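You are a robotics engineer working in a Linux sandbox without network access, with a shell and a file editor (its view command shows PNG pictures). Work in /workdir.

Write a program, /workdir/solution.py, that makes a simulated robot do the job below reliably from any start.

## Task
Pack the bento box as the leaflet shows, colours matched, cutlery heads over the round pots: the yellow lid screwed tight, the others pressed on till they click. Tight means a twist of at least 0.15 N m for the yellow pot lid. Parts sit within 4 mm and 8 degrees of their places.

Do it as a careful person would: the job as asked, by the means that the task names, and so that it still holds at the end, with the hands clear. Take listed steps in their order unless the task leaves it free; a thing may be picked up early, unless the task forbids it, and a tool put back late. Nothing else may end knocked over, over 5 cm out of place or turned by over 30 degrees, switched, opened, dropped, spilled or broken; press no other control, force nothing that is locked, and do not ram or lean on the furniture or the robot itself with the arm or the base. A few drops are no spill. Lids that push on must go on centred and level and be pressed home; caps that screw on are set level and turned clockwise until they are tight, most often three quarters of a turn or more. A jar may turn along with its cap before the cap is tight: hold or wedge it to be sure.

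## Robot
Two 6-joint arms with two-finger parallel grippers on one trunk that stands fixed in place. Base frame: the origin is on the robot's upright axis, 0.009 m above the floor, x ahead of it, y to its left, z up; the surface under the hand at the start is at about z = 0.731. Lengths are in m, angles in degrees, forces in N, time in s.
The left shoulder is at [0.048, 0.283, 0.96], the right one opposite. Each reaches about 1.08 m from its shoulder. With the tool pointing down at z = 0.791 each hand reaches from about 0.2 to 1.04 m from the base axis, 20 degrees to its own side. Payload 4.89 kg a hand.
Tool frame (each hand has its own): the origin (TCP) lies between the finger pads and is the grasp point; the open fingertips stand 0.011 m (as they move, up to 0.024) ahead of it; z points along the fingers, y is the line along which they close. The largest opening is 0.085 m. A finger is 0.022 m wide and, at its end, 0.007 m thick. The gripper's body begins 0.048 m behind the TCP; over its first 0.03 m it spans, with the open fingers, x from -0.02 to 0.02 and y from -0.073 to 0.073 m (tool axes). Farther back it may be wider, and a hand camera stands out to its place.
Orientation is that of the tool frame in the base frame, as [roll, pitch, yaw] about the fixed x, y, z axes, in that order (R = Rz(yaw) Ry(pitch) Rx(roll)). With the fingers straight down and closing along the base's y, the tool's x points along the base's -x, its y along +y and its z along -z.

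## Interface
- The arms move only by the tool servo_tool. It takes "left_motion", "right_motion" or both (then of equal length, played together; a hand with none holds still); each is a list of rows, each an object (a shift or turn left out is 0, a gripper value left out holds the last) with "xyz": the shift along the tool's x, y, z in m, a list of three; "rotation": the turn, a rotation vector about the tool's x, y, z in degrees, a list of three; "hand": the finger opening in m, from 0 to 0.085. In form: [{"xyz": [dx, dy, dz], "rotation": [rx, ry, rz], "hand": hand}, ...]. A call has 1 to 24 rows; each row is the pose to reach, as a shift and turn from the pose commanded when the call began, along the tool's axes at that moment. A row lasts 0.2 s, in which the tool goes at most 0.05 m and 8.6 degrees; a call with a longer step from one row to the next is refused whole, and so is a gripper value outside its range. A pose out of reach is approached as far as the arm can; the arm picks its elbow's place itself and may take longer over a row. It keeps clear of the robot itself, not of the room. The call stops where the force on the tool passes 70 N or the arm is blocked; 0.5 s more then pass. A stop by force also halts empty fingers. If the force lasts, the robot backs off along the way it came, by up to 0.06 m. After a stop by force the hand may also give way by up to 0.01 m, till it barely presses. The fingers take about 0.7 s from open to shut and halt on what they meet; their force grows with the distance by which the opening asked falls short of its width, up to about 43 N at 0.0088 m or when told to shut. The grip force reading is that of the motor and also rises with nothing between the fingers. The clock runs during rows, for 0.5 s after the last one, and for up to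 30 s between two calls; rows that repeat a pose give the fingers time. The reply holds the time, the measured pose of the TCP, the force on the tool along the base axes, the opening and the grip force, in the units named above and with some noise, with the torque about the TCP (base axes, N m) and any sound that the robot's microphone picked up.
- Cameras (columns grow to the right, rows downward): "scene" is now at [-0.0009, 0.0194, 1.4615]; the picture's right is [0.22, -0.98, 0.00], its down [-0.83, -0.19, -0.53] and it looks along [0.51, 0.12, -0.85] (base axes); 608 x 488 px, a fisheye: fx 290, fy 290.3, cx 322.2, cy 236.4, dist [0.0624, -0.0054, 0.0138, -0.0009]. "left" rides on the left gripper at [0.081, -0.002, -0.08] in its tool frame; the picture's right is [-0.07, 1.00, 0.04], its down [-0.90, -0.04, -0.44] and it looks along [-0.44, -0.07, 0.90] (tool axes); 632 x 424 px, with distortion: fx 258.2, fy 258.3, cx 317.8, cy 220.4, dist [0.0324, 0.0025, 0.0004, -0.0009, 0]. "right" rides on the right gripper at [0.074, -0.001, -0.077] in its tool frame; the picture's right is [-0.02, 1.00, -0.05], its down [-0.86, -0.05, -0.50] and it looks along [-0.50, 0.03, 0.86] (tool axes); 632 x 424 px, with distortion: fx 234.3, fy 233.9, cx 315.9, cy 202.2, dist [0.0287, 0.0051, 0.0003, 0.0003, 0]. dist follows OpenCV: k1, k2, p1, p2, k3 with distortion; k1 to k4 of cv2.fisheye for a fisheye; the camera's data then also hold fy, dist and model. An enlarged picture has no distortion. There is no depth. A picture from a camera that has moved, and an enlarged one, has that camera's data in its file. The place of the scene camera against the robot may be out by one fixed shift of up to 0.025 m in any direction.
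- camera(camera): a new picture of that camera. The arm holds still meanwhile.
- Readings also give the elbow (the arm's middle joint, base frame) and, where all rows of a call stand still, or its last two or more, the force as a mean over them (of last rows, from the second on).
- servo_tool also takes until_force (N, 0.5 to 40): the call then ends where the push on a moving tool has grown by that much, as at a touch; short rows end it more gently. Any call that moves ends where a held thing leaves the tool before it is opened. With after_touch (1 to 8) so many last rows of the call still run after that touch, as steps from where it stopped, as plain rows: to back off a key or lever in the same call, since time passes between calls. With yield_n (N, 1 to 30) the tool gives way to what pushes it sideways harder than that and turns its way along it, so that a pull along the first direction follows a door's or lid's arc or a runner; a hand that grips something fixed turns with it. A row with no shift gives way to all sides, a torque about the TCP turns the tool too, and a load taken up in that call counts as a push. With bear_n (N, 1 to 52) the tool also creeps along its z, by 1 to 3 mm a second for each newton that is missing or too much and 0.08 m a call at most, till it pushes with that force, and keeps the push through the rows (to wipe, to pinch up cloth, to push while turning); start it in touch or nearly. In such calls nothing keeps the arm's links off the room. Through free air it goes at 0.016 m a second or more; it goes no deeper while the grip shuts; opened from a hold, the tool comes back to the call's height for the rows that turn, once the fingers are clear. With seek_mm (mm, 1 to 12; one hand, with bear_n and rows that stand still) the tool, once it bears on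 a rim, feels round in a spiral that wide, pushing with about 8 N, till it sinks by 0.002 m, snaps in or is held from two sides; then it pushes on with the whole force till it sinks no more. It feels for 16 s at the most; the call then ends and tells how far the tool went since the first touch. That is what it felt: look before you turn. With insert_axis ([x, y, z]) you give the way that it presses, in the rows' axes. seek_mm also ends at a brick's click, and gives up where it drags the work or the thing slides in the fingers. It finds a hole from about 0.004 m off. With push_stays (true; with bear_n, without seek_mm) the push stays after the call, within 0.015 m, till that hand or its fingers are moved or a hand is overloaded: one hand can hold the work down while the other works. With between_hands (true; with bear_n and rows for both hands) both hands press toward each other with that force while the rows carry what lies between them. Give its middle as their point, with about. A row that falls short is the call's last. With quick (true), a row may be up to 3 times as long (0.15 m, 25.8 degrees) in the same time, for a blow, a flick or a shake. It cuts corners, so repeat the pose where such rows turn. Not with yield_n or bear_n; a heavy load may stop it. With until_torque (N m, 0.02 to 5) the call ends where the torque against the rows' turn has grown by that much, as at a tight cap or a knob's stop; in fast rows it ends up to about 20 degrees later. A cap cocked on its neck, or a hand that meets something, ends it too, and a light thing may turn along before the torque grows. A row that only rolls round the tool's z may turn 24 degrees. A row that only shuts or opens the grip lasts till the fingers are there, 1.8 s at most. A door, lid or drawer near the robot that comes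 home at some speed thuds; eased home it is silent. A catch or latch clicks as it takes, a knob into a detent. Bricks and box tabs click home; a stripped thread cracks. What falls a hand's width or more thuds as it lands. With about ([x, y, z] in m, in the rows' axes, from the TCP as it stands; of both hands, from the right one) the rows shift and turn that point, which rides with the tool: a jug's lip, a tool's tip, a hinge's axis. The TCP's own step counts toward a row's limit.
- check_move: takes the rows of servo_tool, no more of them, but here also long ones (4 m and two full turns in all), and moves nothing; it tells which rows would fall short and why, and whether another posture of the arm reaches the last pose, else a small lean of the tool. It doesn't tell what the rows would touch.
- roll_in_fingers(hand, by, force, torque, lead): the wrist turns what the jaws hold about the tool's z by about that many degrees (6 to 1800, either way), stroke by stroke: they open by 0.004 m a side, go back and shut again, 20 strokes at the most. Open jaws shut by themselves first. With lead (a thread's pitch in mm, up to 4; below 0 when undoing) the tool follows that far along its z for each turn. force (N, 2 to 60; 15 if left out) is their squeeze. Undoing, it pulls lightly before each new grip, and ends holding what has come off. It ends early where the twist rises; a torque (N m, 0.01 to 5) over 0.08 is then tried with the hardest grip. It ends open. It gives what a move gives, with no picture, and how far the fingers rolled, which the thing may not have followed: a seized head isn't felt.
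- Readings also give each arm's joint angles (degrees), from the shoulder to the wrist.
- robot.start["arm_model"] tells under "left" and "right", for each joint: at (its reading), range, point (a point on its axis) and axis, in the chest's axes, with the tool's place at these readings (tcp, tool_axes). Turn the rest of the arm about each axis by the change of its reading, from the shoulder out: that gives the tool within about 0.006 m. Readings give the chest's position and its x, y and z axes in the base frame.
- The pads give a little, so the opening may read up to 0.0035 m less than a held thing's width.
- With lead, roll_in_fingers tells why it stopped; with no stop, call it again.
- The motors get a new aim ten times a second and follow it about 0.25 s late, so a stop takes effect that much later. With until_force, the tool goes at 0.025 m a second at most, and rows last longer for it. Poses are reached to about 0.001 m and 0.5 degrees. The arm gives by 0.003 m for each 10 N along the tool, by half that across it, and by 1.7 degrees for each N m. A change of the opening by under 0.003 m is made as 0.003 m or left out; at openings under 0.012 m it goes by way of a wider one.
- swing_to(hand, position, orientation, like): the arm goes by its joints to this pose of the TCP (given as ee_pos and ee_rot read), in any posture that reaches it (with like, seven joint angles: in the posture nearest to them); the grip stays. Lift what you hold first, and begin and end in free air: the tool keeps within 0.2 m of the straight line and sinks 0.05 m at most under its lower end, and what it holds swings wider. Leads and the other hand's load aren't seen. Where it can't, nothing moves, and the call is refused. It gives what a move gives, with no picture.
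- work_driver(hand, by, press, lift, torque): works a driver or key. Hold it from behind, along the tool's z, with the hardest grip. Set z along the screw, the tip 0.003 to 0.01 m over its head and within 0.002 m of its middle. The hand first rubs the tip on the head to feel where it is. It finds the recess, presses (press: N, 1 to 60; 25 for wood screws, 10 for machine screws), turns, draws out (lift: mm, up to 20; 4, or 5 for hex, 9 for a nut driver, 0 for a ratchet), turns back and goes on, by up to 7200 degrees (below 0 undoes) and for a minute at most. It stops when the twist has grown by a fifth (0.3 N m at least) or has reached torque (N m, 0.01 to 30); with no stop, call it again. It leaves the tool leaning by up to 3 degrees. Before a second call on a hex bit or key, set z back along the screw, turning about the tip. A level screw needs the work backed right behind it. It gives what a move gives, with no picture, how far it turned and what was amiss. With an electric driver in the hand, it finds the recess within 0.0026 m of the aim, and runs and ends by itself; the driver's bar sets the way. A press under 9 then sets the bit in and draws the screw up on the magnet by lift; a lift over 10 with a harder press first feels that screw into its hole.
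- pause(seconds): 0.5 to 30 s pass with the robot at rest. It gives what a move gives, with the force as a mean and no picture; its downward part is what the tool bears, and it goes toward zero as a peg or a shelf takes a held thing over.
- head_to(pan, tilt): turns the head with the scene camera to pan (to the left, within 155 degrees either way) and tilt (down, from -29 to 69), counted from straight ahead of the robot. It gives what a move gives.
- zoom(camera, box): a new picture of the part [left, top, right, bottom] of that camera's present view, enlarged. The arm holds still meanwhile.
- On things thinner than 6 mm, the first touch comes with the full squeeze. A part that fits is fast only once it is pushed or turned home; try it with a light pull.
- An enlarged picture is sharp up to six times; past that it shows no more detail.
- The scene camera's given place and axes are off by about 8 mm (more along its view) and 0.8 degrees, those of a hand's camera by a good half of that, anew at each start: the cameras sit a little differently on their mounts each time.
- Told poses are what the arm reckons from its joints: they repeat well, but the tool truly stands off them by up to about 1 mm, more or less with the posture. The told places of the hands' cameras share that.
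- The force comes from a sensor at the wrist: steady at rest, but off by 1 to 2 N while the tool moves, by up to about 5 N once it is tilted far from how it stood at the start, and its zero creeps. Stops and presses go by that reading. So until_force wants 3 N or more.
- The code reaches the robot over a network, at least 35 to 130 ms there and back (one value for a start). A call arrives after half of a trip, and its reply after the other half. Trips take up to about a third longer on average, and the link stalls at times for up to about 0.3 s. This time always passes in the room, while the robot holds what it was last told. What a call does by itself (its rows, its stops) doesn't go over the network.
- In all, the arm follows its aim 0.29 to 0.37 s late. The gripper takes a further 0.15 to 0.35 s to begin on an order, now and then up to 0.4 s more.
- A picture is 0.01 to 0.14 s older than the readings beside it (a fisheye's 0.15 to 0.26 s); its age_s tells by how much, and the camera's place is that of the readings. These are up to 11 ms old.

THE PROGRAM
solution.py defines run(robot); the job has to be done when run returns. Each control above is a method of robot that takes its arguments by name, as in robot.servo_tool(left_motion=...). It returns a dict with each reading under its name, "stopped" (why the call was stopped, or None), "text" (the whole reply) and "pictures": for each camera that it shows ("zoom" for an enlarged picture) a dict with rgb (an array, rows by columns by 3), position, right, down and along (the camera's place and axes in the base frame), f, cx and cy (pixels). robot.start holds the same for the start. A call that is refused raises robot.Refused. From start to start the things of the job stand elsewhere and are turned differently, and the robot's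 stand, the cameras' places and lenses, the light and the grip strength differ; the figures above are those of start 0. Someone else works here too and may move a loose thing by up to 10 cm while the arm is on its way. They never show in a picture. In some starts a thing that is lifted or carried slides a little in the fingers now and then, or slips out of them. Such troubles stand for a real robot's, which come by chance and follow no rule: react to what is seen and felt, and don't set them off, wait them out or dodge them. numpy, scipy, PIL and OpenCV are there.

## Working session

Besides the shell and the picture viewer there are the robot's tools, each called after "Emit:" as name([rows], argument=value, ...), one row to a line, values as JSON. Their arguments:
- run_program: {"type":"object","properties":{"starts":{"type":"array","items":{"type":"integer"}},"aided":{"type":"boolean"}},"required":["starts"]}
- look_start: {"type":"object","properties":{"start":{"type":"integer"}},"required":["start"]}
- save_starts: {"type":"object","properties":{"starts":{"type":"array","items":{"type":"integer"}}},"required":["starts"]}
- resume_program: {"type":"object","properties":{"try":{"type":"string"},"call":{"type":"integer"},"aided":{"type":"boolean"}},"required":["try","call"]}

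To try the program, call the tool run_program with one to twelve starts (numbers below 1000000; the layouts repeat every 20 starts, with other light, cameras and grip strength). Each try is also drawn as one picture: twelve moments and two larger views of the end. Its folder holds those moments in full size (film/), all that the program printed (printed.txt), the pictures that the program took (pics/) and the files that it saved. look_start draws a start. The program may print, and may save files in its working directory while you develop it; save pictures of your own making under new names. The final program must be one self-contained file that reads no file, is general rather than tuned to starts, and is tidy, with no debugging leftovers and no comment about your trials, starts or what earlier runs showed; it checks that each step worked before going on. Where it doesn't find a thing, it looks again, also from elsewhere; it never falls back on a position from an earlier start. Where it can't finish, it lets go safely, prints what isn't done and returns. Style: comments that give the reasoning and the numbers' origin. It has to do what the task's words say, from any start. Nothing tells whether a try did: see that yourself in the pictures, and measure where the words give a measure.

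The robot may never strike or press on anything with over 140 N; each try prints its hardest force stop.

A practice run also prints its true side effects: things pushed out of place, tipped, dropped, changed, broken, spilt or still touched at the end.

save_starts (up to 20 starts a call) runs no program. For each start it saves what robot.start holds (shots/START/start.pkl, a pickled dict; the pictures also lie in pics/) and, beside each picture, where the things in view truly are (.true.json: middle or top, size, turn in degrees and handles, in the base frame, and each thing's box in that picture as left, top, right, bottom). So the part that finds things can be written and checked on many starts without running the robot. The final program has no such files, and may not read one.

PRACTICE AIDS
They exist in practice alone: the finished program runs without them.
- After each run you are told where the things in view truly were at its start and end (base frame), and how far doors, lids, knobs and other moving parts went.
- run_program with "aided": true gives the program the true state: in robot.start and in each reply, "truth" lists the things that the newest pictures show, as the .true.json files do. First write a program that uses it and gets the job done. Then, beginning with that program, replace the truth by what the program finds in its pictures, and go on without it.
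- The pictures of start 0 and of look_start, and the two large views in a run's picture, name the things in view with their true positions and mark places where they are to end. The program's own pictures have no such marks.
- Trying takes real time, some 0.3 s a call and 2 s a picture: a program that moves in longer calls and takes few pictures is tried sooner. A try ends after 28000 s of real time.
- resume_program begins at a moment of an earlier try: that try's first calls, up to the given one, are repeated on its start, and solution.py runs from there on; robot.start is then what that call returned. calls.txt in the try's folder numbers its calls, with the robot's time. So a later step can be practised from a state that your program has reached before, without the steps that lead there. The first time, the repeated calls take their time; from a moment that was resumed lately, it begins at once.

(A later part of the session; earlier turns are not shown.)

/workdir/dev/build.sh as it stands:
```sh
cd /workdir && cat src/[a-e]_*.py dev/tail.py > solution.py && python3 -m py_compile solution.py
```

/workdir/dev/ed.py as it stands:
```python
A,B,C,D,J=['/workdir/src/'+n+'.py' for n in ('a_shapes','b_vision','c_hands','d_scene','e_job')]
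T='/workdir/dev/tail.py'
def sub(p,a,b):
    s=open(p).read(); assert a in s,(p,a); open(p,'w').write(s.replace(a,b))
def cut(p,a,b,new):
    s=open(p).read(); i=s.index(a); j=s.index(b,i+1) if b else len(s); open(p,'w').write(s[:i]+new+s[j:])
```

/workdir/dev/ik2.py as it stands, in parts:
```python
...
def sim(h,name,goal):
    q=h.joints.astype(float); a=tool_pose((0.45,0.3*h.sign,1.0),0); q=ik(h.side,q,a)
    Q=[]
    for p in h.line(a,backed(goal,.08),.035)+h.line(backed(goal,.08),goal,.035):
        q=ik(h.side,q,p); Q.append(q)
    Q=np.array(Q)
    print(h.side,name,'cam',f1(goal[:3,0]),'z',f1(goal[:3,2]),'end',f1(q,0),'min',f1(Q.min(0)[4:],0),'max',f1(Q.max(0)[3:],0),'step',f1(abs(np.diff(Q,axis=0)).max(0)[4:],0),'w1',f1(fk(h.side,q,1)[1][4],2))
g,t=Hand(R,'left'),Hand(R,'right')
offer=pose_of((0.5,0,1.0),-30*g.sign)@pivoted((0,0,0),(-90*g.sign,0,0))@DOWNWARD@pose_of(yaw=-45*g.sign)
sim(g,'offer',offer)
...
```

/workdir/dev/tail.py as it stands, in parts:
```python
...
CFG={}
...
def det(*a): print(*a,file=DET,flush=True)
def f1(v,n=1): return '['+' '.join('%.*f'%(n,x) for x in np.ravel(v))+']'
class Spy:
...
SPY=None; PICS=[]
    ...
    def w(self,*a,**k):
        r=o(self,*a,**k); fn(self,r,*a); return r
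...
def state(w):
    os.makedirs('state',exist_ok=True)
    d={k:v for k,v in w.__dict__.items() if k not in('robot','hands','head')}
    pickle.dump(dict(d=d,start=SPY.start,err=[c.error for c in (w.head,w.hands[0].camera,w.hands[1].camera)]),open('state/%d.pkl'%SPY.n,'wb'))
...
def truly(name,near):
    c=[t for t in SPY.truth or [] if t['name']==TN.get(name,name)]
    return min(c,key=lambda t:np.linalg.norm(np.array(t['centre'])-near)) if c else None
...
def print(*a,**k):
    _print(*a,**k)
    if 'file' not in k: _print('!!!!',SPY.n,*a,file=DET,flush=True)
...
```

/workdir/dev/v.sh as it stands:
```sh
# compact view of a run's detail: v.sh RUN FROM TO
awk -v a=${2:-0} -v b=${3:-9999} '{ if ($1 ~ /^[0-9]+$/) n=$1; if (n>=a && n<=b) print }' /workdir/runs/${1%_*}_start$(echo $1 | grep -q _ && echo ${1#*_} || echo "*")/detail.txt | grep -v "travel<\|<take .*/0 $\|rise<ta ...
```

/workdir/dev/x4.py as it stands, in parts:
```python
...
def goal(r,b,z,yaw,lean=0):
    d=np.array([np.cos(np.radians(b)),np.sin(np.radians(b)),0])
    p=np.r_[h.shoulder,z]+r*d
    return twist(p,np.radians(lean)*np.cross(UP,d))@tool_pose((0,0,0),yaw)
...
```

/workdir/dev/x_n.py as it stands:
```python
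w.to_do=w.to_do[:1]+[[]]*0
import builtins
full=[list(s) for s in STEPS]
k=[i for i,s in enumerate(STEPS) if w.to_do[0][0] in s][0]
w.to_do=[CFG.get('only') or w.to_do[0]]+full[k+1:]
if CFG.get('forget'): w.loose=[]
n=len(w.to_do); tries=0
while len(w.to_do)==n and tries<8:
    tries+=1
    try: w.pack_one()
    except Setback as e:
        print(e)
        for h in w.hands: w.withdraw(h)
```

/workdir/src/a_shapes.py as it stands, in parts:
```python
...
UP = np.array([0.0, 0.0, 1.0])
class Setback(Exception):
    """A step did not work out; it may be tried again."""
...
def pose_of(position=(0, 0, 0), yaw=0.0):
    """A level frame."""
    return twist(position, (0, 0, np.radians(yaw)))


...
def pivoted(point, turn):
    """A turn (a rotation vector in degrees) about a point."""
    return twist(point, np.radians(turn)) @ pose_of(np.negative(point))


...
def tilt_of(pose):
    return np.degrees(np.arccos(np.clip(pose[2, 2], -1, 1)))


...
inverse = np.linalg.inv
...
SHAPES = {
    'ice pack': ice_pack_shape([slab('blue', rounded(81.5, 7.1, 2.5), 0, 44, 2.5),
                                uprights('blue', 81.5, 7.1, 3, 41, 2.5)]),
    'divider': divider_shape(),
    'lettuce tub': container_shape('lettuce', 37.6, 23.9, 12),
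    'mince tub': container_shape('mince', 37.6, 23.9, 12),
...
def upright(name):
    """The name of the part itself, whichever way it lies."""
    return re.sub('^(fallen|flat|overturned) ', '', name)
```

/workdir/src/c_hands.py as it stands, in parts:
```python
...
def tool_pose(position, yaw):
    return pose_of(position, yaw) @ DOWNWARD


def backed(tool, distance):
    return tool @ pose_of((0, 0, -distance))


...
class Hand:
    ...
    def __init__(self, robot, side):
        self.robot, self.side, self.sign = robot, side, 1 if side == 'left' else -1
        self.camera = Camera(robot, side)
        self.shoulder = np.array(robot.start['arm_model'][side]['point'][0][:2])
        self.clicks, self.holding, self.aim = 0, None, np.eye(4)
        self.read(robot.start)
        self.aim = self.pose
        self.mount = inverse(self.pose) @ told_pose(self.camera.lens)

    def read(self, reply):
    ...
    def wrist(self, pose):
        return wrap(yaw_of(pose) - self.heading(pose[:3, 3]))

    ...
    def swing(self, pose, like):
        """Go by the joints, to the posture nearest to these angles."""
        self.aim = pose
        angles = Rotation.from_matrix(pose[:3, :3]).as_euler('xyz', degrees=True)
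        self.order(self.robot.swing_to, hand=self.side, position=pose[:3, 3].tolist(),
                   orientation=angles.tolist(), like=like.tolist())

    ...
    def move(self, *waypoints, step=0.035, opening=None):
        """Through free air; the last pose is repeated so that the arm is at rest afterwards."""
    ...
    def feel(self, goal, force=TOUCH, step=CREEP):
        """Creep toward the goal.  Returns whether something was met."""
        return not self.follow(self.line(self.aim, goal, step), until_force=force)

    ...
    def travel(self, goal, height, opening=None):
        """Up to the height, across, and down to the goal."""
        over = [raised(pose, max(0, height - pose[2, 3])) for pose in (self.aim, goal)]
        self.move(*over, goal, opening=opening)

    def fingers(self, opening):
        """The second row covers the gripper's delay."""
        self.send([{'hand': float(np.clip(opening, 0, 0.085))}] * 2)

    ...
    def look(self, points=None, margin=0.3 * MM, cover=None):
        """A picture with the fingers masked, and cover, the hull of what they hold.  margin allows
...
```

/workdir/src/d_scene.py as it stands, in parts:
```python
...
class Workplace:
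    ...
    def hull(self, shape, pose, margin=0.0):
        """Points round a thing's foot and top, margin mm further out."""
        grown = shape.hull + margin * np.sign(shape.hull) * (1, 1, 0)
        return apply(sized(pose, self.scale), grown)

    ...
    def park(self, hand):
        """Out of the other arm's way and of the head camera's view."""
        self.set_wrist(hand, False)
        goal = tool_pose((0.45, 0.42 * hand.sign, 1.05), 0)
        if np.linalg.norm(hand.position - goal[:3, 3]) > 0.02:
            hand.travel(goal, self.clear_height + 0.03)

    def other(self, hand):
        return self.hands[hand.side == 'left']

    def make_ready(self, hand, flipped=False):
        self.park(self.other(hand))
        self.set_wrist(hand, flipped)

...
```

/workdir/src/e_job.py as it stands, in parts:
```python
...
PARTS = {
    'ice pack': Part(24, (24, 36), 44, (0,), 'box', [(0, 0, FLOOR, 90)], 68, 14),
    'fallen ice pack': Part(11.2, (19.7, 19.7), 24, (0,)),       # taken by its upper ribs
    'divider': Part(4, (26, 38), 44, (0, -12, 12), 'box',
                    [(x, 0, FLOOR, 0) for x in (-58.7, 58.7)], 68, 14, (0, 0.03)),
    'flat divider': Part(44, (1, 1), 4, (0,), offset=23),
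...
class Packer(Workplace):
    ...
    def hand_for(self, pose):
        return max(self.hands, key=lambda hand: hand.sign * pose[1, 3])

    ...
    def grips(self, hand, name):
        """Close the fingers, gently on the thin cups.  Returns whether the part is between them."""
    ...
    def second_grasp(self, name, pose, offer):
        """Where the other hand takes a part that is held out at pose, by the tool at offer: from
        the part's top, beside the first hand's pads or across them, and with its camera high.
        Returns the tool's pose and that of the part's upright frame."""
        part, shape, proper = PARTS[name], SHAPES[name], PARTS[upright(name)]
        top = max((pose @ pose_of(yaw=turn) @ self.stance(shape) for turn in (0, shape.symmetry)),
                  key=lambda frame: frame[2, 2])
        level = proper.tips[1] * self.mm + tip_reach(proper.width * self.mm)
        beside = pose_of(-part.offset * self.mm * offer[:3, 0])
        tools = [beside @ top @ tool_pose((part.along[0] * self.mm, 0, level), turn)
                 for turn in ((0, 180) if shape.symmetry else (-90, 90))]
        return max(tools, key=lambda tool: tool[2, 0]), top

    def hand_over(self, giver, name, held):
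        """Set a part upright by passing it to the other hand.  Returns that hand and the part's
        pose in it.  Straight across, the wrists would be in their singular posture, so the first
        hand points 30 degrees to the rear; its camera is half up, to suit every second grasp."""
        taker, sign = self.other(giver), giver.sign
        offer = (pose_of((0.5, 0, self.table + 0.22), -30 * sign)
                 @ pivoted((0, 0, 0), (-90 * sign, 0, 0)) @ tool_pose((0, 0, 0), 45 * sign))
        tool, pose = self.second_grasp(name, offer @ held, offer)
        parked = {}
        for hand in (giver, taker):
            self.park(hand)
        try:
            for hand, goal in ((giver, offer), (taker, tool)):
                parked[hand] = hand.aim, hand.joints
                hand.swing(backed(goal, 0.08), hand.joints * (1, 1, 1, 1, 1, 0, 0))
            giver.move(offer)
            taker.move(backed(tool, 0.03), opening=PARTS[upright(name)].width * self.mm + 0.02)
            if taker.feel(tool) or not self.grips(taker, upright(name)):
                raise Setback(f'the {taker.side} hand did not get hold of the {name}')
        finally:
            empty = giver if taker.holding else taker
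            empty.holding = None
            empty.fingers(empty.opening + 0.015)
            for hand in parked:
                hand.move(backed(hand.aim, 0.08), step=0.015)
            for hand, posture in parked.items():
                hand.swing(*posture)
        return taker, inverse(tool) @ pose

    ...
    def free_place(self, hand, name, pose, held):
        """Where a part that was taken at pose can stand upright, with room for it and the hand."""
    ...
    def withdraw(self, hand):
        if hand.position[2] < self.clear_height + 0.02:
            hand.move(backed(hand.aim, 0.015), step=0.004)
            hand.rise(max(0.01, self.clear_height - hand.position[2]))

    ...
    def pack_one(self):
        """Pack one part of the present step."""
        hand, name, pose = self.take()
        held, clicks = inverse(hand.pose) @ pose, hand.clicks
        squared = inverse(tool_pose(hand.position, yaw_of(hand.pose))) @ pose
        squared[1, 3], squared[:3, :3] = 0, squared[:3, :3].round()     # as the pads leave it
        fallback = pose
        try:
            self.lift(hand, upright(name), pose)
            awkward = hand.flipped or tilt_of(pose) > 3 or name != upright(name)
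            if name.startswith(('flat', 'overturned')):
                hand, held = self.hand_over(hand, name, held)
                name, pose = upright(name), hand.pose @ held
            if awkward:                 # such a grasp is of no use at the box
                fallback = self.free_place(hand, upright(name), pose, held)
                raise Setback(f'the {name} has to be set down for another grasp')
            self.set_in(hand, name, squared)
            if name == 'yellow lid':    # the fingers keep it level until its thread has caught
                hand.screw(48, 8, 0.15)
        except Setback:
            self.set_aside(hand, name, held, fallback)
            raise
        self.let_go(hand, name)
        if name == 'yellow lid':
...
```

View /workdir/runs/050_start158/film.png

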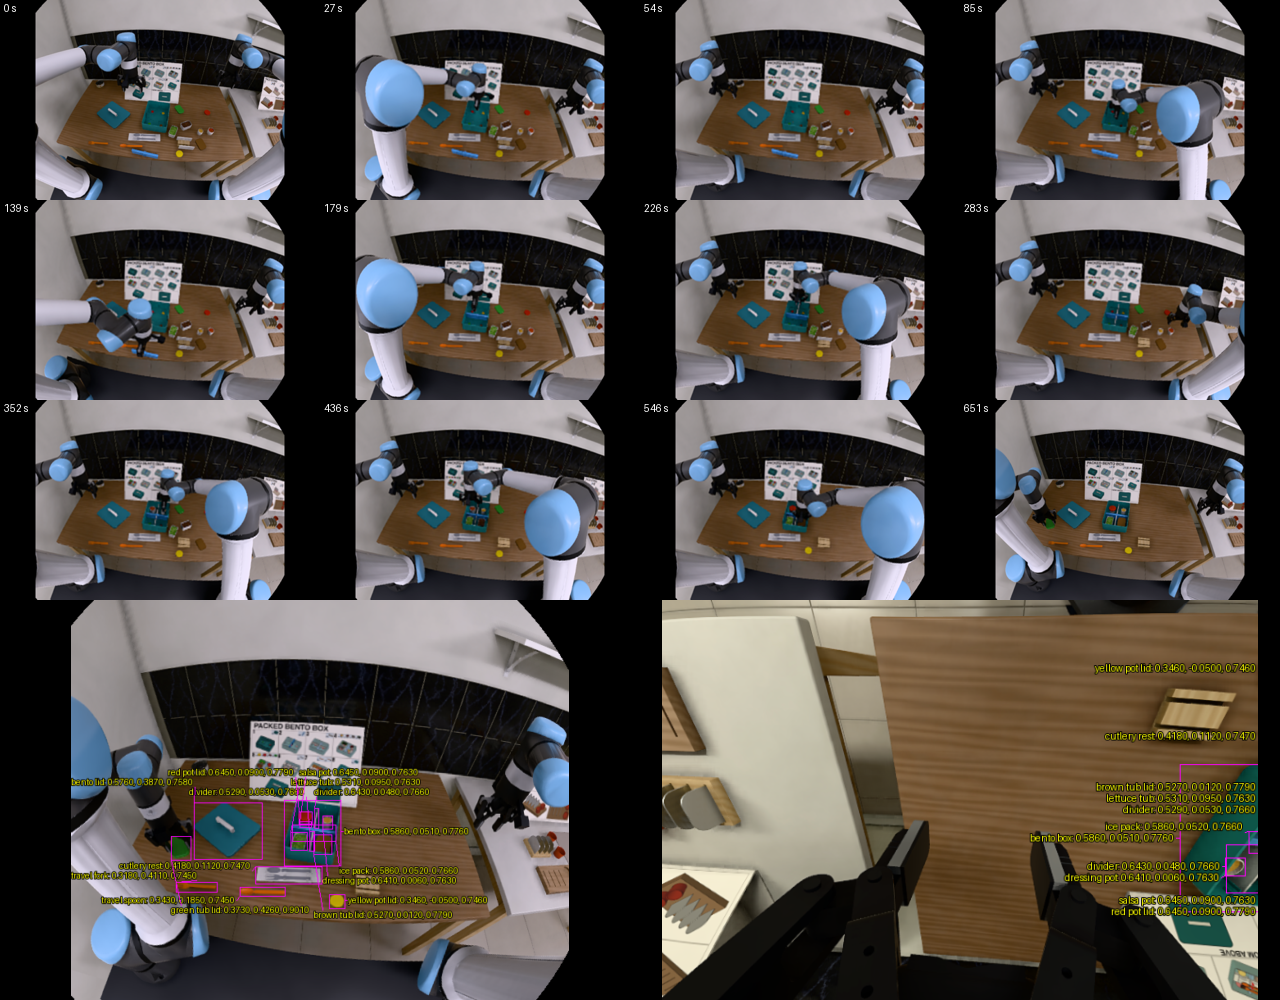

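```bash
cd /workdir && sh dev/build.sh && cat > dev/x_p.py <<'EOF'
L,R=w.hands
for h in w.hands: print(h.side,f1(h.joints,0),f1(h.position,3))
def t(tag,pose,like):
    try: L.swing(pose,np.array(like,float)); print(tag,'ok',f1(L.joints,0)); return True
    except Setback as e: print(tag,str(e)[-40:])
p0,j0=L.pose,L.joints
for tag,pose in (('park',tool_pose((0.45,0.42,1.05),0)),('mid',tool_pose((0.45,0.25,0.96),0)),('low',tool_pose((0.5,0.2,0.9),0))):
    if t(tag,pose,[20,0,0,105,105,90,20]): t('back',p0,j0)
EOF
echo '{"state":"/workdir/runs/049_start158/state/318.pkl","exec":"/workdir/dev/x_p.py"}' > dev/cfg.json
```

```text
(no output)
```

Emit:
resume_program(try="050_start158", call=359)

```text
start 158: the program ran to its end; ended at 638 s after 9 calls; force stops 0; side effects: bento lettuce lid is still touched; picture: runs/051_start158/film.png
truly, at the start (base frame, m): bento box middle [0.584, 0.051, 0.776], turned -3.0 degrees; ice pack middle [0.299, 0.088, 0.762], turned 175.0 degrees; divider middle [0.369, -0.16, 0.762], turned 88.0 degrees; divider middle [0.425, -0.145, 0.767], turned 89.0 degrees; lettuce tub middle [0.477, -0.071, 0.759], turned -16.0 degrees; mince tub middle [0.537, -0.16, 0.759], turned -61.0 degrees; salsa pot middle [0.505, -0.339, 0.759], turned 162.0 degrees; dressing pot middle [0.495, -0.26, 0.759], turned -136.0 degrees; travel fork middle [0.318, 0.411, 0.745], turned 99.0 degrees; travel spoon middle [0.343, 0.185, 0.745], turned 98.0 degrees; cutlery rest middle [0.418, 0.112, 0.747], turned 96.0 degrees; green tub lid middle [0.694, -0.116, 0.746], turned -150.0 degrees; brown tub lid middle [0.409, -0.263, 0.746], turned -154.0 degrees; red pot lid middle [0.691, -0.347, 0.746], turned 36.0 degrees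; yellow pot lid middle [0.33, -0.119, 0.746], turned -92.0 degrees; bento lid middle [0.576, 0.387, 0.758], turned 61.0 degrees
truly, at the end (base frame, m): bento box middle [0.586, 0.051, 0.776], turned -3.0 degrees; ice pack middle [0.586, 0.052, 0.766], turned 177.0 degrees; divider middle [0.643, 0.048, 0.766], turned -3.0 degrees; divider middle [0.529, 0.053, 0.766], turned -2.0 degrees; lettuce tub middle [0.531, 0.095, 0.763], turned -3.0 degrees; salsa pot middle [0.645, 0.09, 0.763], turned -110.0 degrees; dressing pot middle [0.641, 0.006, 0.763], turned -49.0 degrees; travel fork middle [0.318, 0.411, 0.745], turned 99.0 degrees; travel spoon middle [0.343, 0.185, 0.745], turned 98.0 degrees; cutlery rest middle [0.418, 0.112, 0.747], turned 96.0 degrees; green tub lid middle [0.372, 0.426, 0.901], turned 27.0 degrees; brown tub lid middle [0.527, 0.012, 0.779], turned 178.0 degrees; red pot lid middle [0.645, 0.09, 0.779], turned 124.0 degrees; yellow pot lid middle [0.346, -0.05, 0.746], turned -92.0 degrees; bento lid middle [0.576, 0.387, 0.758], turned 61.0 degrees; divider rack middle [0.408, -0.145, 0.749], turned -91.0 degrees
left [-8 8 0 141 59 -21 -45] [0.456 0.114 0.943]
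right [-20 -16 0 117 101 90 -20] [0.450 -0.420 1.049]
park ed: it found no way there; nothing moved
mid ed: it found no way there; nothing moved
low ed: it found no way there; nothing moved
gave up: a move of the left hand was refused: it found no way there; nothing moved
left: [['green lid', 'yellow lid'], ['cutlery rest'], ['spoon', 'fork'], ['box lid']] calls 323 cpu 1
```

```bash
cd /workdir && python3 - <<'EOF'
s=open('dev/ik2.py').read()
s=s[:s.index("offer=pose_of")]+'''
for x,yaw,tilt in ((0.52,25,20),):
  offer=pose_of((x,0,1.02),-yaw*g.sign)@pivoted((0,0,0),(-(90+tilt)*g.sign,0,0))@tool_pose((0,0,0),20*g.sign)
  sim(g,'offer',offer)
  for turn in (0,90,-90): sim(t,turn,offer@pivoted((0,0,0.02),(180,0,0))@pose_of(yaw=turn))
  for turn in (0,): sim(t,'div',offer@pivoted((0,0,0.02),(-90,0,0))@pose_of(yaw=turn))
'''
open('dev/ik2.py','w').write(s)
EOF
python3 dev/ik2.py
```

```text
left offer cam [-0.8 0.5 0.3] z [-0.4 -0.9 0.3] end [8 52 0 72 -17 26 -118] min [-17 26 -118] max [119 106 89 3] step [5 2 7] w1 [0.71 0.32 1.00]
right 0 cam [-0.8 0.5 0.3] z [0.4 0.9 -0.3] end [7 15 0 134 205 37 82] min [100 28 -0] max [143 205 87 82] step [16 4 10] w1 [0.37 -0.37 1.03]
right 90 cam [0.4 0.1 0.9] z [0.4 0.9 -0.3] end [7 15 0 134 205 37 172] min [82 26 4] max [143 205 90 172] step [19 4 14] w1 [0.37 -0.37 1.03]
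right -90 cam [-0.4 -0.1 -0.9] z [0.4 0.9 -0.3] end [7 15 0 134 205 37 -8] min [114 29 -25] max [143 205 89 -4] step [8 4 6] w1 [0.37 -0.37 1.03]
right div cam [-0.8 0.5 0.3] z [-0.4 -0.1 -0.9] end [27 32 0 60 64 86 55] min [49 86 6] max [116 106 94 55] step [9 2 8] w1 [0.61 -0.13 1.30]
```

```bash
cd /workdir && cp /tmp/src_049/c_hands.py src/c_hands.py && cat > /tmp/e3.py <<'EOF'
exec(open('/workdir/dev/ed.py').read())
sub(J,"""        the part's top, beside the first hand's pads or across them, and with its camera high.
        Returns the tool's pose and that of the part's upright frame.\"\"\"""","""        the part's top, beside the first hand's pads or across them, with its camera on the
        robot's side.  Returns the tool's pose and that of the part's upright frame.\"\"\"""")
sub(J,"return max(tools, key=lambda tool: tool[2, 0]), top","return min(tools, key=lambda tool: tool[0, 0]), top")
cut(J,"    def hand_over(","        return taker, inverse(tool)",'''    def hand_over(self, giver, name, held):
        """Set a part upright by passing it to the other hand.  Returns that hand and the part's
        pose in it.  Straight across, both wrists would be in their singular posture, so the first
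        hand points a little up and to the rear."""
        taker, sign = self.other(giver), giver.sign
        offer = (pose_of((0.48, 0, self.table + 0.28), -25 * sign)
                 @ pivoted((0, 0, 0), (-110 * sign, 0, 0)) @ tool_pose((0, 0, 0), 20 * sign))
        tool, pose = self.second_grasp(name, offer @ held, offer)
        self.park(giver)
        try:
            giver.move(backed(offer, 0.08), offer)
            taker.move(backed(tool, 0.08), backed(tool, 0.03),
                       opening=PARTS[upright(name)].width * self.mm + 0.02)
            if taker.feel(tool) or not self.grips(taker, upright(name)):
                raise Setback(f'the {taker.side} hand did not get hold of the {name}')
        finally:
            empty = giver if taker.holding else taker
            empty.holding = None
            empty.fingers(empty.opening + 0.015)
            empty.move(backed(empty.aim, 0.08), step=0.015)
            self.park(empty)
        self.park(taker)
''')
EOF
python3 /tmp/e3.py && sh dev/build.sh && awk 'length>100' src/*.py; echo '{"state":"/workdir/runs/049_start158/state/318.pkl","exec":"/workdir/dev/x_n.py","only":["green lid"]}' > dev/cfg.json
```

```text
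(no output)
```

Emit:
resume_program(try="049_start158", call=335)

```text
start 158: the program ran to its end; ended at 720 s after 69 calls; force stops 0; side effects: none; picture: runs/052_start158/film.png
truly, at the start (base frame, m): bento box middle [0.584, 0.051, 0.776], turned -3.0 degrees; ice pack middle [0.299, 0.088, 0.762], turned 175.0 degrees; divider middle [0.369, -0.16, 0.762], turned 88.0 degrees; divider middle [0.425, -0.145, 0.767], turned 89.0 degrees; lettuce tub middle [0.477, -0.071, 0.759], turned -16.0 degrees; mince tub middle [0.537, -0.16, 0.759], turned -61.0 degrees; salsa pot middle [0.505, -0.339, 0.759], turned 162.0 degrees; dressing pot middle [0.495, -0.26, 0.759], turned -136.0 degrees; travel fork middle [0.318, 0.411, 0.745], turned 99.0 degrees; travel spoon middle [0.343, 0.185, 0.745], turned 98.0 degrees; cutlery rest middle [0.418, 0.112, 0.747], turned 96.0 degrees; green tub lid middle [0.694, -0.116, 0.746], turned -150.0 degrees; brown tub lid middle [0.409, -0.263, 0.746], turned -154.0 degrees; red pot lid middle [0.691, -0.347, 0.746], turned 36.0 degrees; yellow pot lid middle [0.33, -0.119, 0.746], turned -92.0 degrees; bento lid middle [0.576, 0.387, 0.758], turned 61.0 degrees
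truly, at the end (base frame, m): bento box middle [0.586, 0.052, 0.776], turned -3.0 degrees; ice pack middle [0.586, 0.051, 0.766], turned 177.0 degrees; divider middle [0.643, 0.048, 0.766], turned -2.0 degrees; divider middle [0.529, 0.055, 0.766], turned -3.0 degrees; lettuce tub middle [0.531, 0.096, 0.763], turned -3.0 degrees; mince tub middle [0.526, 0.013, 0.763], turned -3.0 degrees; salsa pot middle [0.645, 0.091, 0.763], turned -111.0 degrees; dressing pot middle [0.641, 0.007, 0.763], turned -49.0 degrees; travel fork middle [0.318, 0.411, 0.745], turned 99.0 degrees; travel spoon middle [0.343, 0.185, 0.745], turned 98.0 degrees; cutlery rest middle [0.418, 0.112, 0.747], turned 96.0 degrees; green tub lid middle [0.531, 0.096, 0.779], turned 178.0 degrees; brown tub lid middle [0.526, 0.013, 0.779], turned 178.0 degrees; red pot lid middle [0.645, 0.091, 0.779], turned 123.0 degrees; yellow pot lid middle [0.346, -0.05, 0.746], turned -92.0 degrees; bento lid middle [0.576, 0.387, 0.758], turned 61.0 degrees
the green lid has to be set down for another grasp
left: [['cutlery rest'], ['spoon', 'fork'], ['box lid']] calls 387 cpu 3
```

```bash
cd /workdir && cat > dev/x_o.py <<'EOF'
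keep=[list(s) for s in w.to_do]
real=w.recognise
for nm in CFG['stage']:
    w.to_do=[[nm]]+keep[1:]
    def fake(*a):
        r=real(*a)
        return r and ('overturned '+upright(r[0]),r[1])
    w.recognise=fake
    try: w.pack_one()
    except Setback as e: print('staged',e)
    del w.recognise
    for h in w.hands: w.withdraw(h)
w.to_do=keep
exec(open('/workdir/dev/x_n.py').read())
EOF
grep "==== state" runs/049_start163/detail.txt | cut -c1-90 | tail -10;  echo '{"state":"/workdir/runs/049_start158/state/240.pkl","exec":"/workdir/dev/x_o.py","stage":["red lid","yellow lid"],"only":["red lid","yellow lid"],"forget":1}' > dev/cfg.json
```

```text
==== state 217 left [['lettuce tub']] cpu 42
==== state 243 left [['green lid', 'brown lid', 'red lid', 'yellow lid']] cpu 43
==== state 278 left [['green lid', 'red lid', 'yellow lid']] cpu 44
==== state 312 left [['green lid', 'yellow lid']] cpu 45
==== state 372 left [['green lid']] cpu 46
==== state 406 left [['cutlery rest']] cpu 46
==== state 432 left [['spoon', 'fork']] cpu 47
==== state 469 left [['fork']] cpu 49
==== state 511 left [['box lid']] cpu 51
==== state 542 left [] cpu 51
```

Emit:
resume_program(try="049_start158", call=240)

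```text
start 158: the program ran to its end; ended at 820 s after 190 calls; force stops 0; side effects: none; picture: runs/053_start158/film.png
truly, at the start (base frame, m): bento box middle [0.584, 0.051, 0.776], turned -3.0 degrees; ice pack middle [0.299, 0.088, 0.762], turned 175.0 degrees; divider middle [0.369, -0.16, 0.762], turned 88.0 degrees; divider middle [0.425, -0.145, 0.767], turned 89.0 degrees; lettuce tub middle [0.477, -0.071, 0.759], turned -16.0 degrees; mince tub middle [0.537, -0.16, 0.759], turned -61.0 degrees; salsa pot middle [0.505, -0.339, 0.759], turned 162.0 degrees; dressing pot middle [0.495, -0.26, 0.759], turned -136.0 degrees; travel fork middle [0.318, 0.411, 0.745], turned 99.0 degrees; travel spoon middle [0.343, 0.185, 0.745], turned 98.0 degrees; cutlery rest middle [0.418, 0.112, 0.747], turned 96.0 degrees; green tub lid middle [0.694, -0.116, 0.746], turned -150.0 degrees; brown tub lid middle [0.409, -0.263, 0.746], turned -154.0 degrees; red pot lid middle [0.691, -0.347, 0.746], turned 36.0 degrees; yellow pot lid middle [0.33, -0.119, 0.746], turned -92.0 degrees; bento lid middle [0.576, 0.387, 0.758], turned 61.0 degrees
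truly, at the end (base frame, m): bento box middle [0.587, 0.051, 0.776], turned -2.0 degrees; ice pack middle [0.588, 0.052, 0.766], turned 177.0 degrees; divider middle [0.645, 0.049, 0.766], turned -3.0 degrees; divider middle [0.531, 0.055, 0.766], turned -2.0 degrees; lettuce tub middle [0.532, 0.095, 0.763], turned -2.0 degrees; mince tub middle [0.529, 0.012, 0.763], turned -2.0 degrees; salsa pot middle [0.647, 0.091, 0.763], turned -110.0 degrees; travel fork middle [0.318, 0.411, 0.745], turned 99.0 degrees; travel spoon middle [0.343, 0.185, 0.745], turned 98.0 degrees; cutlery rest middle [0.418, 0.112, 0.747], turned 96.0 degrees; green tub lid middle [0.694, -0.116, 0.746], turned -150.0 degrees; brown tub lid middle [0.409, -0.263, 0.746], turned -154.0 degrees; red pot lid middle [0.647, 0.091, 0.779], turned 127.0 degrees; yellow pot lid middle [0.644, 0.008, 0.779], turned -73.0 degrees; bento lid middle [0.576, 0.387, 0.758], turned 61.0 degrees; divider rack middle [0.408, -0.145, 0.749], turned -91.0 degrees
staged the overturned red lid is no longer where it was seen
staged the yellow lid has to be set down for another grasp
the yellow lid slipped in the fingers
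the red lid slipped in the fingers
the yellow lid is not where it was seen
left: [['cutlery rest'], ['spoon', 'fork'], ['box lid']] calls 430 cpu 23
```

```bash
cd /workdir && W=175 sh dev/v.sh 053_158 0 345 | grep -v "fit held\|<lower\|move<.*withdraw\|rise<" | head -100
```

```text
 243 search red lid [1.00 1.00 1.00] [690.9 -346.1 740.5] -0.0
 243 search overturned red lid [1.00 1.00 1.00] [690.8 -346.1 740.4] -0.0
 243 fit recognise other 0.00 d [0.0 0.0 0.0] [0.0 0.0 0.0] at [690.9 -346.1 740.6] -0.0
 245 search red lid [1.00 1.00 1.00] [690.6 -345.9 740.5] -0.0
 245 search overturned red lid [1.00 1.00 1.00] [690.5 -345.9 740.5] -0.0
 245 fit recognise other 0.00 d [0.0 0.0 0.0] [0.0 0.0 0.0] at [690.6 -345.9 740.6] -0.0
== approach overturned red lid [690.6 -345.9 740.6] -0.0 merit 8.6 room 126.2
 248 fit take red lid 0.00 d [0.0 0.0 0.0] [0.0 0.0 0.0] at [690.6 -345.9 740.6] -0.0
!!!! 248 staged the overturned red lid is no longer where it was seen
 252 search yellow lid [1.00 1.00 1.00] [330.7 -118.6 740.6] -0.0
 252 search overturned yellow lid [1.00 1.00 1.00] [330.5 -118.6 740.6] -0.0
 252 fit recognise other 0.00 d [0.0 0.0 0.0] [0.0 0.0 0.0] at [330.7 -118.6 740.6] -0.0
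 254 search yellow lid [1.00 1.00 1.00] [330.4 -118.8 740.5] -0.0
 254 search overturned yellow lid [1.00 1.00 1.00] [330.3 -118.8 740.5] -0.0
 254 fit recognise other 0.00 d [0.0 0.0 0.0] [0.0 0.0 0.0] at [330.4 -118.8 740.6] -0.0
== approach overturned yellow lid [330.4 -118.8 740.6] -0.0 merit 8.6 room 16.5
 257 fit take yellow lid 1.00 d [-0.4 -0.0 0.0] [0.0 0.0 0.0] at [330.1 -118.8 740.6] -0.0
 254 fit take yellow lid 1.00 d [0.5 -0.0 -0.7] [0.0 0.0 0.0] at [330.6 -118.8 739.9] -0.0
259 r send<fingers<grips<take 2 p [329.8 -118.2 765.9] [179.9 0.3 -179.8] F [0.4 -0.6 1.1] T [0.09 0.08 0.01] w 43.5/35 
261 r send<move<lift 7 p [329.4 -118.9 847.2] [179.9 -0.1 179.7] F [0.3 -0.7 -0.2] T [0.10 0.08 0.00] w 43.5/35 
263 r send<move<hand_over 24 p [491.5 -185.4 1011.8] [105.9 -46.7 -158.3] F [-1.9 -4.3 -1.6] T [0.29 0.09 -0.51] w 43.5/35 
264 r send<move<hand_over 16 p [479.9 -0.7 1021.0] [68.7 -18.7 -148.1] F [-2.7 -4.2 -2.8] T [0.15 0.32 -0.49] w 43.5/34 
265 l send<move<hand_over 22 p [451.1 61.6 1043.9] [-136.8 62.0 162.4] F [-0.8 0.9 1.4] T [0.10 -0.01 0.12] w 63.2/0 
266 l send<feel<hand_over 15 p [463.9 36.6 1033.9] [-136.8 62.0 162.4] F [-0.1 1.6 1.5] T [0.08 0.02 0.01] w 63.2/0 
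267 l send<fingers<grips<hand_over 2 p [463.1 36.4 1034.1] [-136.6 62.0 162.4] F [-2.3 -0.4 2.5] T [0.06 0.07 -0.01] w 43.5/35 
268 r send<fingers<hand_over 2 p [479.4 -0.5 1020.8] [68.8 -18.7 -147.7] F [-3.1 -3.6 -2.9] T [0.22 0.36 -0.52] w 58.5/0 
269 r send<move<hand_over 7 p [511.9 -68.6 993.4] [68.8 -18.8 -147.7] F [-3.0 -3.5 -2.7] T [0.19 0.35 -0.49] w 58.5/0 
== free [400.0 420.0 740.6] 90
273 l send<fingers<grips<set_aside 2 p [449.9 420.1 1050.5] [180.0 -0.1 -179.8] F [0.5 -0.2 0.7] T [0.04 0.04 0.02] w 43.5/35 
275 l send<move<put_down<set_aside 2 p [400.2 420.1 850.4] [180.0 -0.1 -179.8] F [0.4 -0.1 0.5] T [0.01 0.05 0.03] w 43.5/35 
== lower yellow lid True off [-0.3 0.1 -1.0] [-0.0 0.1 0.0]
278 l send<fingers<let_go<set_aside 2 p [400.3 420.1 769.6] [180.0 -0.1 -179.8] F [0.3 0.5 0.4] T [-0.07 0.03 0.03] w 46.2/0 
!!!! 280 staged the yellow lid has to be set down for another grasp
 288 search yellow lid [1.00 1.00 1.00 0.12] [402.0 420.3 740.6] -0.0
 288 search overturned yellow lid [1.00 1.00 1.00 0.00] [401.8 420.3 740.6] -0.0
 288 fit recognise other 0.95 d [-0.6 -0.0 0.0] [0.0 0.0 0.0] at [401.4 420.3 740.6] -0.0
 290 search yellow lid [1.00 1.00 1.00] [401.9 420.3 740.6] -0.0
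 290 search overturned yellow lid [1.00 1.00 1.00] [401.7 420.3 740.6] -0.0
 290 fit recognise other 0.88 d [-0.6 0.0 0.0] [0.0 0.0 0.0] at [401.3 420.3 740.6] -0.0
== approach overturned yellow lid [401.9 420.3 740.6] -0.0 merit 8.6 room 36.5
 293 fit take yellow lid 1.00 d [-0.8 0.4 0.0] [0.0 0.0 0.0] at [401.1 420.6 740.6] -0.0
 290 fit take yellow lid 1.00 d [1.4 -0.3 -1.8] [0.0 0.0 0.0] at [402.5 420.3 738.8] -0.0
295 l send<fingers<grips<take 2 p [401.2 421.0 766.6] [180.0 -0.1 179.7] F [0.2 0.3 0.4] T [-0.03 0.01 0.03] w 43.5/35 
297 l send<move<lift 7 p [400.8 420.6 847.7] [180.0 -0.1 179.7] F [-0.2 0.2 -0.5] T [-0.02 -0.05 0.01] w 42.8/35 
299 l send<move<hand_over 24 p [492.1 185.5 1011.8] [-105.5 -46.6 157.9] F [-3.1 1.7 1.5] T [0.19 -0.26 0.63] w 42.8/35 
300 l send<move<hand_over 16 p [479.9 0.4 1021.9] [-69.2 -18.6 148.2] F [-1.9 2.9 1.0] T [0.29 -0.05 0.56] w 42.8/35 
301 r send<move<hand_over 22 p [451.0 -62.4 1045.3] [136.5 61.6 -162.1] F [-2.0 -2.4 0.1] T [0.15 -0.07 -0.11] w 63.6/0 
302 r send<feel<hand_over 15 p [462.6 -36.6 1034.8] [136.5 61.7 -162.1] F [-2.0 -3.0 0.0] T [0.19 -0.09 -0.05] w 63.6/0 
303 r send<fingers<grips<hand_over 2 p [462.7 -36.4 1035.0] [136.4 62.1 -162.1] F [-4.3 -3.0 1.1] T [0.21 0.07 -0.02] w 42.8/34 
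304 l send<fingers<hand_over 2 p [479.5 0.9 1021.7] [-69.1 -18.5 147.9] F [-1.8 2.1 1.1] T [0.24 -0.07 0.50] w 57.5/0 
305 l send<move<hand_over 7 p [512.0 68.9 994.2] [-69.1 -18.6 147.9] F [-2.0 1.7 1.7] T [0.30 -0.10 0.51] w 57.5/0 
309 l send<fingers<grips<set_aside 2 p [449.8 419.4 1049.6] [179.9 -0.1 179.8] F [0.3 0.3 -0.1] T [-0.05 0.01 0.01] w 31.6/0 
310 l send<fingers<let_go<set_aside 2 p [449.8 419.4 1049.6] [179.9 -0.1 179.8] F [0.5 0.7 0.0] T [-0.10 0.04 0.01] w 46.2/0 
!!!! 310 the yellow lid slipped in the fingers
 312 search red lid [1.00 1.00 1.00] [621.8 -330.9 740.5] -0.0
 312 search overturned red lid [1.00 1.00 1.00] [621.7 -330.9 740.5] -0.0
 312 fit recognise other 0.00 d [0.0 0.0 0.0] [0.0 0.0 0.0] at [621.8 -330.9 740.6] -0.0
 314 search red lid [1.00 1.00 1.00] [621.6 -331.1 740.5] -0.0
 314 search overturned red lid [1.00 1.00 1.00] [621.5 -331.1 740.5] -0.0
 314 fit recognise other 0.00 d [0.0 0.0 0.0] [0.0 0.0 0.0] at [621.6 -331.1 740.6] -0.0
== approach red lid [621.6 -331.1 740.6] -0.0 merit 8.6 room 134.2
 317 fit take red lid 1.00 d [-0.5 0.1 0.0] [0.0 0.0 0.0] at [621.1 -331.1 740.6] -0.0
 314 fit take red lid 1.00 d [1.1 -0.1 -1.7] [0.0 0.0 0.0] at [622.2 -331.1 738.9] -0.0
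319 r send<fingers<grips<take 2 p [621.6 -331.3 765.2] [179.9 0.2 179.9] F [-0.1 -0.5 1.5] T [0.06 0.02 0.01] w 50.7/35 
321 r send<move<lift 7 p [620.9 -331.1 846.4] [179.9 0.2 179.9] F [0.3 -0.6 -0.7] T [0.10 0.06 0.00] w 50.7/35 
323 r send<fingers<grips<set_aside 2 p [611.3 -234.3 846.1] [-179.7 0.0 -157.8] F [0.4 -0.5 -0.3] T [0.09 0.08 0.00] w 39.1/0 
324 r send<fingers<let_go<set_aside 2 p [611.3 -234.3 846.1] [-179.7 0.0 -157.8] F [0.1 -0.6 -0.1] T [0.11 0.03 0.00] w 54.1/0 
!!!! 326 the red lid slipped in the fingers
 331 search red lid [1.00 0.98 0.96] [621.3 -296.5 740.4] -0.0
 331 search overturned red lid [1.00 0.98 0.96] [621.1 -296.4 740.4] -0.0
 331 fit recognise other 0.00 d [0.0 0.0 0.0] [0.0 0.0 0.0] at [621.3 -296.5 740.6] -0.0
 333 search red lid [1.00 1.00 1.00] [621.2 -295.5 740.5] -0.0
 333 search overturned red lid [1.00 1.00 1.00] [621.0 -295.5 740.5] -0.0
 333 fit recognise other 0.00 d [0.0 0.0 0.0] [0.0 0.0 0.0] at [621.2 -295.5 740.6] -0.0
== approach red lid [621.2 -295.5 740.6] -0.0 merit 8.6 room 121.8
 336 fit take red lid 1.00 d [-0.2 -0.4 0.0] [0.0 0.0 0.0] at [620.9 -295.9 740.6] -0.0
 333 fit take red lid 0.95 d [0.6 0.2 -0.9] [0.0 0.0 0.0] at [621.5 -295.7 739.7] -0.0
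338 r send<fingers<grips<take 2 p [621.5 -295.7 765.1] [179.7 -0.1 179.9] F [0.1 -0.7 0.9] T [0.15 0.05 0.01] w 51.3/35 
340 r send<move<lift 7 p [620.8 -295.5 846.6] [179.7 -0.2 179.9] F [-0.2 -0.3 0.2] T [0.05 0.00 0.00] w 51.3/35 
 342 fit find_box box 0.97 d [-0.1 -0.6 -0.0] [0.0 0.0 -0.8] at [585.1 51.2 740.6] -2.8
343 r send<move<sight<set_in 5 p [647.6 135.7 846.4] [-179.8 -0.1 -92.6] F [-0.5 -0.8 -0.1] T [0.10 -0.06 0.03] w 51.3/35 
 342 fit remeasure salsa pot 0.99 d [-0.1 0.0 0.0] [0.0 0.0 -0.0] at [644.6 90.0 744.5] 87.2
== held red lid seen [-0.0 0.3 0.1] tilt 0.2
```

```bash
cd /workdir && cat > /tmp/e4.py <<'EOF'
exec(open('/workdir/dev/ed.py').read())
sub(J,"            self.park(empty)\n        self.park(taker)\n","            self.park(empty)\n")
sub(J,"""                name, pose = upright(name), hand.pose @ held
""","""                name, pose = upright(name), hand.parking @ held
                fallback = self.free_place(hand, name, pose, held)
                self.park(hand)
""")
sub(J,"""            awkward = hand.flipped or tilt_of(pose) > 3 or name != upright(name)
""","")
sub(J,"""            if awkward:                 # such a grasp is of no use at the box
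                fallback = self.free_place(hand, upright(name), pose, held)
""","""            elif hand.flipped or tilt_of(pose) > 3:
                fallback = self.free_place(hand, upright(name), pose, held)
            if fallback is not pose:    # such grasps are of no use at the box
""")
sub(D,"""        goal = tool_pose((0.45, 0.42 * hand.sign, 1.05), 0)
        if np.linalg.norm(hand.position - goal[:3, 3]) > 0.02:
            hand.travel(goal, self.clear_height + 0.03)""","""        if np.linalg.norm(hand.position - hand.parking[:3, 3]) > 0.02:
            hand.travel(hand.parking, self.clear_height + 0.03)""")
sub(C,"        self.clicks, self.holding, self.aim = 0, None, np.eye(4)\n","        self.parking = tool_pose((0.45, 0.42 * self.sign, 1.05), 0)\n        self.clicks, self.holding, self.aim = 0, None, np.eye(4)\n")
EOF
python3 /tmp/e4.py && sh dev/build.sh;  echo '{"state":"/workdir/runs/049_start163/state/432.pkl","exec":"/workdir/dev/x_o.py","stage":["spoon","fork"],"forget":1}' > dev/cfg.json
```

```text
(no output)
```

Emit:
resume_program(try="049_start163", call=432)

```text
start 163: the program ran to its end; ended at 963 s after 112 calls; force stops 0; side effects: none; picture: runs/054_start163/film.png
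truly, at the start (base frame, m): bento box middle [0.553, -0.025, 0.781], turned -167.0 degrees; ice pack middle [0.385, -0.187, 0.767], turned 164.0 degrees; divider middle [0.602, -0.279, 0.772], turned 105.0 degrees; divider middle [0.638, -0.269, 0.772], turned 105.0 degrees; lettuce tub middle [0.511, -0.275, 0.764], turned -92.0 degrees; mince tub middle [0.385, -0.336, 0.764], turned 157.0 degrees; salsa pot middle [0.643, -0.523, 0.764], turned 115.0 degrees; dressing pot middle [0.72, -0.229, 0.764], turned 30.0 degrees; travel fork middle [0.361, 0.277, 0.749], turned -103.0 degrees; travel spoon middle [0.338, 0.089, 0.749], turned -96.0 degrees; cutlery rest middle [0.425, 0.239, 0.751], turned -100.0 degrees; green tub lid middle [0.376, -0.476, 0.75], turned 119.0 degrees; brown tub lid middle [0.66, -0.441, 0.75], turned 24.0 degrees; red pot lid middle [0.469, -0.536, 0.75], turned 130.0 degrees; yellow pot lid middle [0.463, -0.609, 0.75], turned -99.0 degrees; bento lid middle [0.618, 0.205, 0.763], turned 178.0 degrees
truly, at the end (base frame, m): bento box middle [0.556, -0.023, 0.781], turned -168.0 degrees; ice pack middle [0.556, -0.022, 0.771], turned 13.0 degrees; divider middle [0.616, -0.01, 0.771], turned -168.0 degrees; divider middle [0.497, -0.035, 0.771], turned -167.0 degrees; lettuce tub middle [0.625, -0.053, 0.768], turned -168.0 degrees; salsa pot middle [0.506, -0.079, 0.768], turned 37.0 degrees; dressing pot middle [0.488, 0.008, 0.768], turned -49.0 degrees; travel fork middle [0.559, -0.038, 0.806], turned -168.0 degrees; travel spoon middle [0.553, -0.009, 0.806], turned -168.0 degrees; cutlery rest middle [0.556, -0.023, 0.801], turned -168.0 degrees; green tub lid middle [0.625, -0.053, 0.785], turned -167.0 degrees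; brown tub lid middle [0.606, 0.034, 0.785], turned 13.0 degrees; red pot lid middle [0.506, -0.079, 0.785], turned 83.0 degrees; yellow pot lid middle [0.488, 0.008, 0.785], turned 80.0 degrees; bento lid middle [0.618, 0.205, 0.763], turned 178.0 degrees; divider rack middle [0.62, -0.274, 0.753], turned -75.0 degrees
staged the overturned spoon is no longer where it was seen
staged the fingers did not get round the overturned fork
the fingers did not get round the overturned spoon
left: [['box lid']] calls 544 cpu 7
```

```bash
cd /workdir && W=175 sh dev/v.sh 054_163 0 999 | grep "search\|^==\|!!!\|fit take\|fit insp\|grips<hand_over" | head -100
```

```text
 435 search spoon [0.94 0.94 0.74 0.69 0.18 0.13] [338.4 89.0 743.4] -96.4
 435 search overturned spoon [0.94 0.93 0.92 0.73 0.24 0.12] [338.3 88.9 743.6] -96.4
 437 search spoon [0.94 0.94 0.94 0.69 0.15 0.13] [338.3 88.8 743.4] -96.4
 437 search overturned spoon [0.90 0.90 0.89 0.72 0.17 0.13] [338.4 89.0 743.3] -96.4
== approach overturned spoon [338.3 88.8 743.4] -96.4 merit 8.2 room 22.6
 440 fit take spoon 0.00 d [-0.0 0.0 0.0] [0.0 0.0 -0.0] at [338.3 88.8 743.4] -96.4
!!!! 440 staged the overturned spoon is no longer where it was seen
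 444 search fork [0.96 0.96 0.96 0.21 0.20 0.20] [361.0 277.1 743.3] -102.9
 444 search overturned fork [0.89 0.87 0.79 0.79 0.40 0.24] [361.0 277.2 743.1] -102.9
 446 search fork [0.94 0.94 0.92 0.92 0.32 0.00] [360.7 277.2 743.3] -102.9
 446 search overturned fork [0.80 0.76 0.76 0.27 0.26 0.00] [360.6 276.6 743.1] -102.8
== approach overturned fork [360.7 277.2 743.4] -102.9 merit 8.2 room 88.8
 449 fit take fork 0.64 d [2.0 0.2 0.0] [0.0 0.0 0.1] at [360.4 275.2 743.4] -102.8
 446 fit take fork 0.87 d [-2.3 -0.3 -6.2] [0.0 0.0 0.0] at [360.6 277.5 737.2] -102.8
!!!! 451 staged the fingers did not get round the overturned fork
 459 search spoon [0.69 0.69 0.67 0.46 0.38 0.21] [360.9 277.4 743.4] -102.9
 459 search fork [0.96 0.96 0.96 0.26 0.23 0.12] [360.9 277.3 743.3] -102.9
 459 search overturned fork [0.90 0.80 0.80 0.60 0.27 0.23] [360.9 277.4 743.2] -102.9
 459 search overturned spoon [0.65 0.65 0.55 0.22 0.13 0.00] [360.9 277.3 743.4] -102.9
 461 search spoon [0.70 0.70 0.65 0.39 0.36 0.22] [360.9 277.1 743.3] -102.9
 461 search fork [1.00 1.00 1.00 0.96 0.22 0.22] [360.9 277.1 743.2] -102.9
 461 search overturned fork [0.80 0.80 0.80 0.80 0.25 0.24] [360.8 276.4 743.3] -102.8
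 461 search overturned spoon [0.67 0.67 0.53 0.44 0.41 0.21] [360.9 276.8 743.6] -102.9
== approach fork [360.9 277.1 743.4] -102.9 merit 8.2 room 88.8
 464 fit take fork 0.99 d [0.3 -0.2 0.0] [0.0 0.0 0.0] at [360.7 276.9 743.4] -102.9
 461 fit take fork 0.94 d [-0.2 0.0 -1.0] [0.0 0.0 -0.0] at [360.8 277.1 742.4] -102.9
== held fork seen [-0.4 -0.3 0.2] tilt 0.1
== lower fork True off [-0.5 -0.6 0.2] [0.1 0.1 0.0]
 484 search other [0.74 0.74 0.74 0.35 0.31 0.29] [556.2 -23.6 742.8] 12.6
 489 fit inspect fork 0.93 d [-0.3 -0.4 0.0] [0.0 0.0 0.1] at [558.9 -37.9 801.4] -167.4
 494 fit inspect fork 0.96 d [-0.3 0.2 0.0] [0.0 0.0 0.0] at [559.1 -37.9 801.4] -167.4
==== state 494 left [['spoon']] cpu 5
 497 search spoon [0.94 0.94 0.94 0.65 0.28] [393.8 6.8 743.4] -94.6
 497 search overturned spoon [0.94 0.94 0.94 0.66 0.24] [393.7 6.6 743.6] -94.6
 499 search spoon [0.94 0.94 0.94 0.67 0.43 0.12] [393.7 6.6 743.3] -94.6
 499 search overturned spoon [0.94 0.94 0.94 0.72 0.38 0.19] [393.6 6.3 743.6] -94.7
== approach overturned spoon [393.6 6.3 743.4] -94.7 merit -15.3 room -18.5
 502 fit take spoon 0.85 d [-0.5 0.3 0.0] [0.0 0.0 0.0] at [394.0 6.8 743.4] -94.7
 499 fit take spoon 0.83 d [0.4 -0.1 0.1] [0.0 0.0 0.0] at [393.8 6.5 743.5] -94.6
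!!!! 511 the fingers did not get round the overturned spoon
 516 search spoon [1.00 1.00 0.97 0.69 0.43 0.22] [364.8 -22.4 743.6] -94.7
 516 search overturned spoon [0.94 0.93 0.93 0.72 0.43 0.25] [364.8 -22.2 743.5] -94.7
 518 search spoon [1.00 1.00 1.00 0.68 0.47 0.17] [364.8 -22.5 743.7] -94.7
 518 search overturned spoon [0.95 0.94 0.91 0.72 0.35 0.18] [364.8 -22.4 743.7] -94.7
== approach spoon [364.8 -22.5 743.4] -94.7 merit 5.1 room 2.9
 521 fit take spoon 1.00 d [0.4 0.0 0.0] [0.0 0.0 -0.0] at [364.7 -22.9 743.4] -94.7
 518 fit take spoon 0.96 d [-0.1 -0.0 0.1] [0.0 0.0 0.0] at [364.8 -22.8 743.5] -94.7
== held spoon seen [0.0 -0.4 -0.2] tilt 0.2
== lower spoon True off [0.0 0.1 0.0] [-0.2 -0.1 0.1]
 542 fit inspect spoon 0.55 d [-0.3 -0.1 0.0] [0.0 0.0 0.0] at [553.2 -9.3 801.4] -167.5
==== state 542 left [['box lid']] cpu 6
!!!! 544 left: [['box lid']] calls 544 cpu 7
```

```bash
cd /workdir && cat > dev/x_o.py <<'EOF'
import copy
keep=[list(s) for s in w.to_do]
real=w.recognise
for nm in CFG['stage']:
    w.to_do=[[nm]]+keep[1:]
    def fake(*a):
        r=real(*a)
        return r and ('overturned '+upright(r[0]),r[1])
    w.recognise=fake
    o=SHAPES['overturned '+nm]; f=copy.copy(SHAPES[nm]); f.stance=pivoted(f.height/2*UP,(180,0,0)); SHAPES['overturned '+nm]=f
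    for k in range(3):
        try: w.pack_one()
        except Setback as e:
            print('staged',e)
            for h in w.hands: w.withdraw(h)
            if 'another' in str(e): break
    del w.recognise; SHAPES['overturned '+nm]=o
w.to_do=keep
state(w); det('==== state',SPY.n)
if CFG.get('looks'):
    for nm in CFG['stage']:
        po=next(p for n,p in w.loose if n==nm); h=w.hand_for(po); w.make_ready(h)
        for turn in (0,180):
            for z in (0.125,0.04):
                t=po@tool_pose((-0.02,0,z),turn)
                if abs(h.wrist(t))<168: h.travel(t,w.clear_height,opening=0.085 if z>0.1 else 0.024); p=h.look(w.hull(SHAPES[nm],po,20)); print(nm,p.n,truly(nm,po[:3,3]))
else: exec(open('/workdir/dev/x_n.py').read())
EOF
echo '{"state":"/workdir/runs/049_start163/state/432.pkl","exec":"/workdir/dev/x_o.py","stage":["fork","spoon"],"looks":1}' > dev/cfg.json
```

```text
(no output)
```

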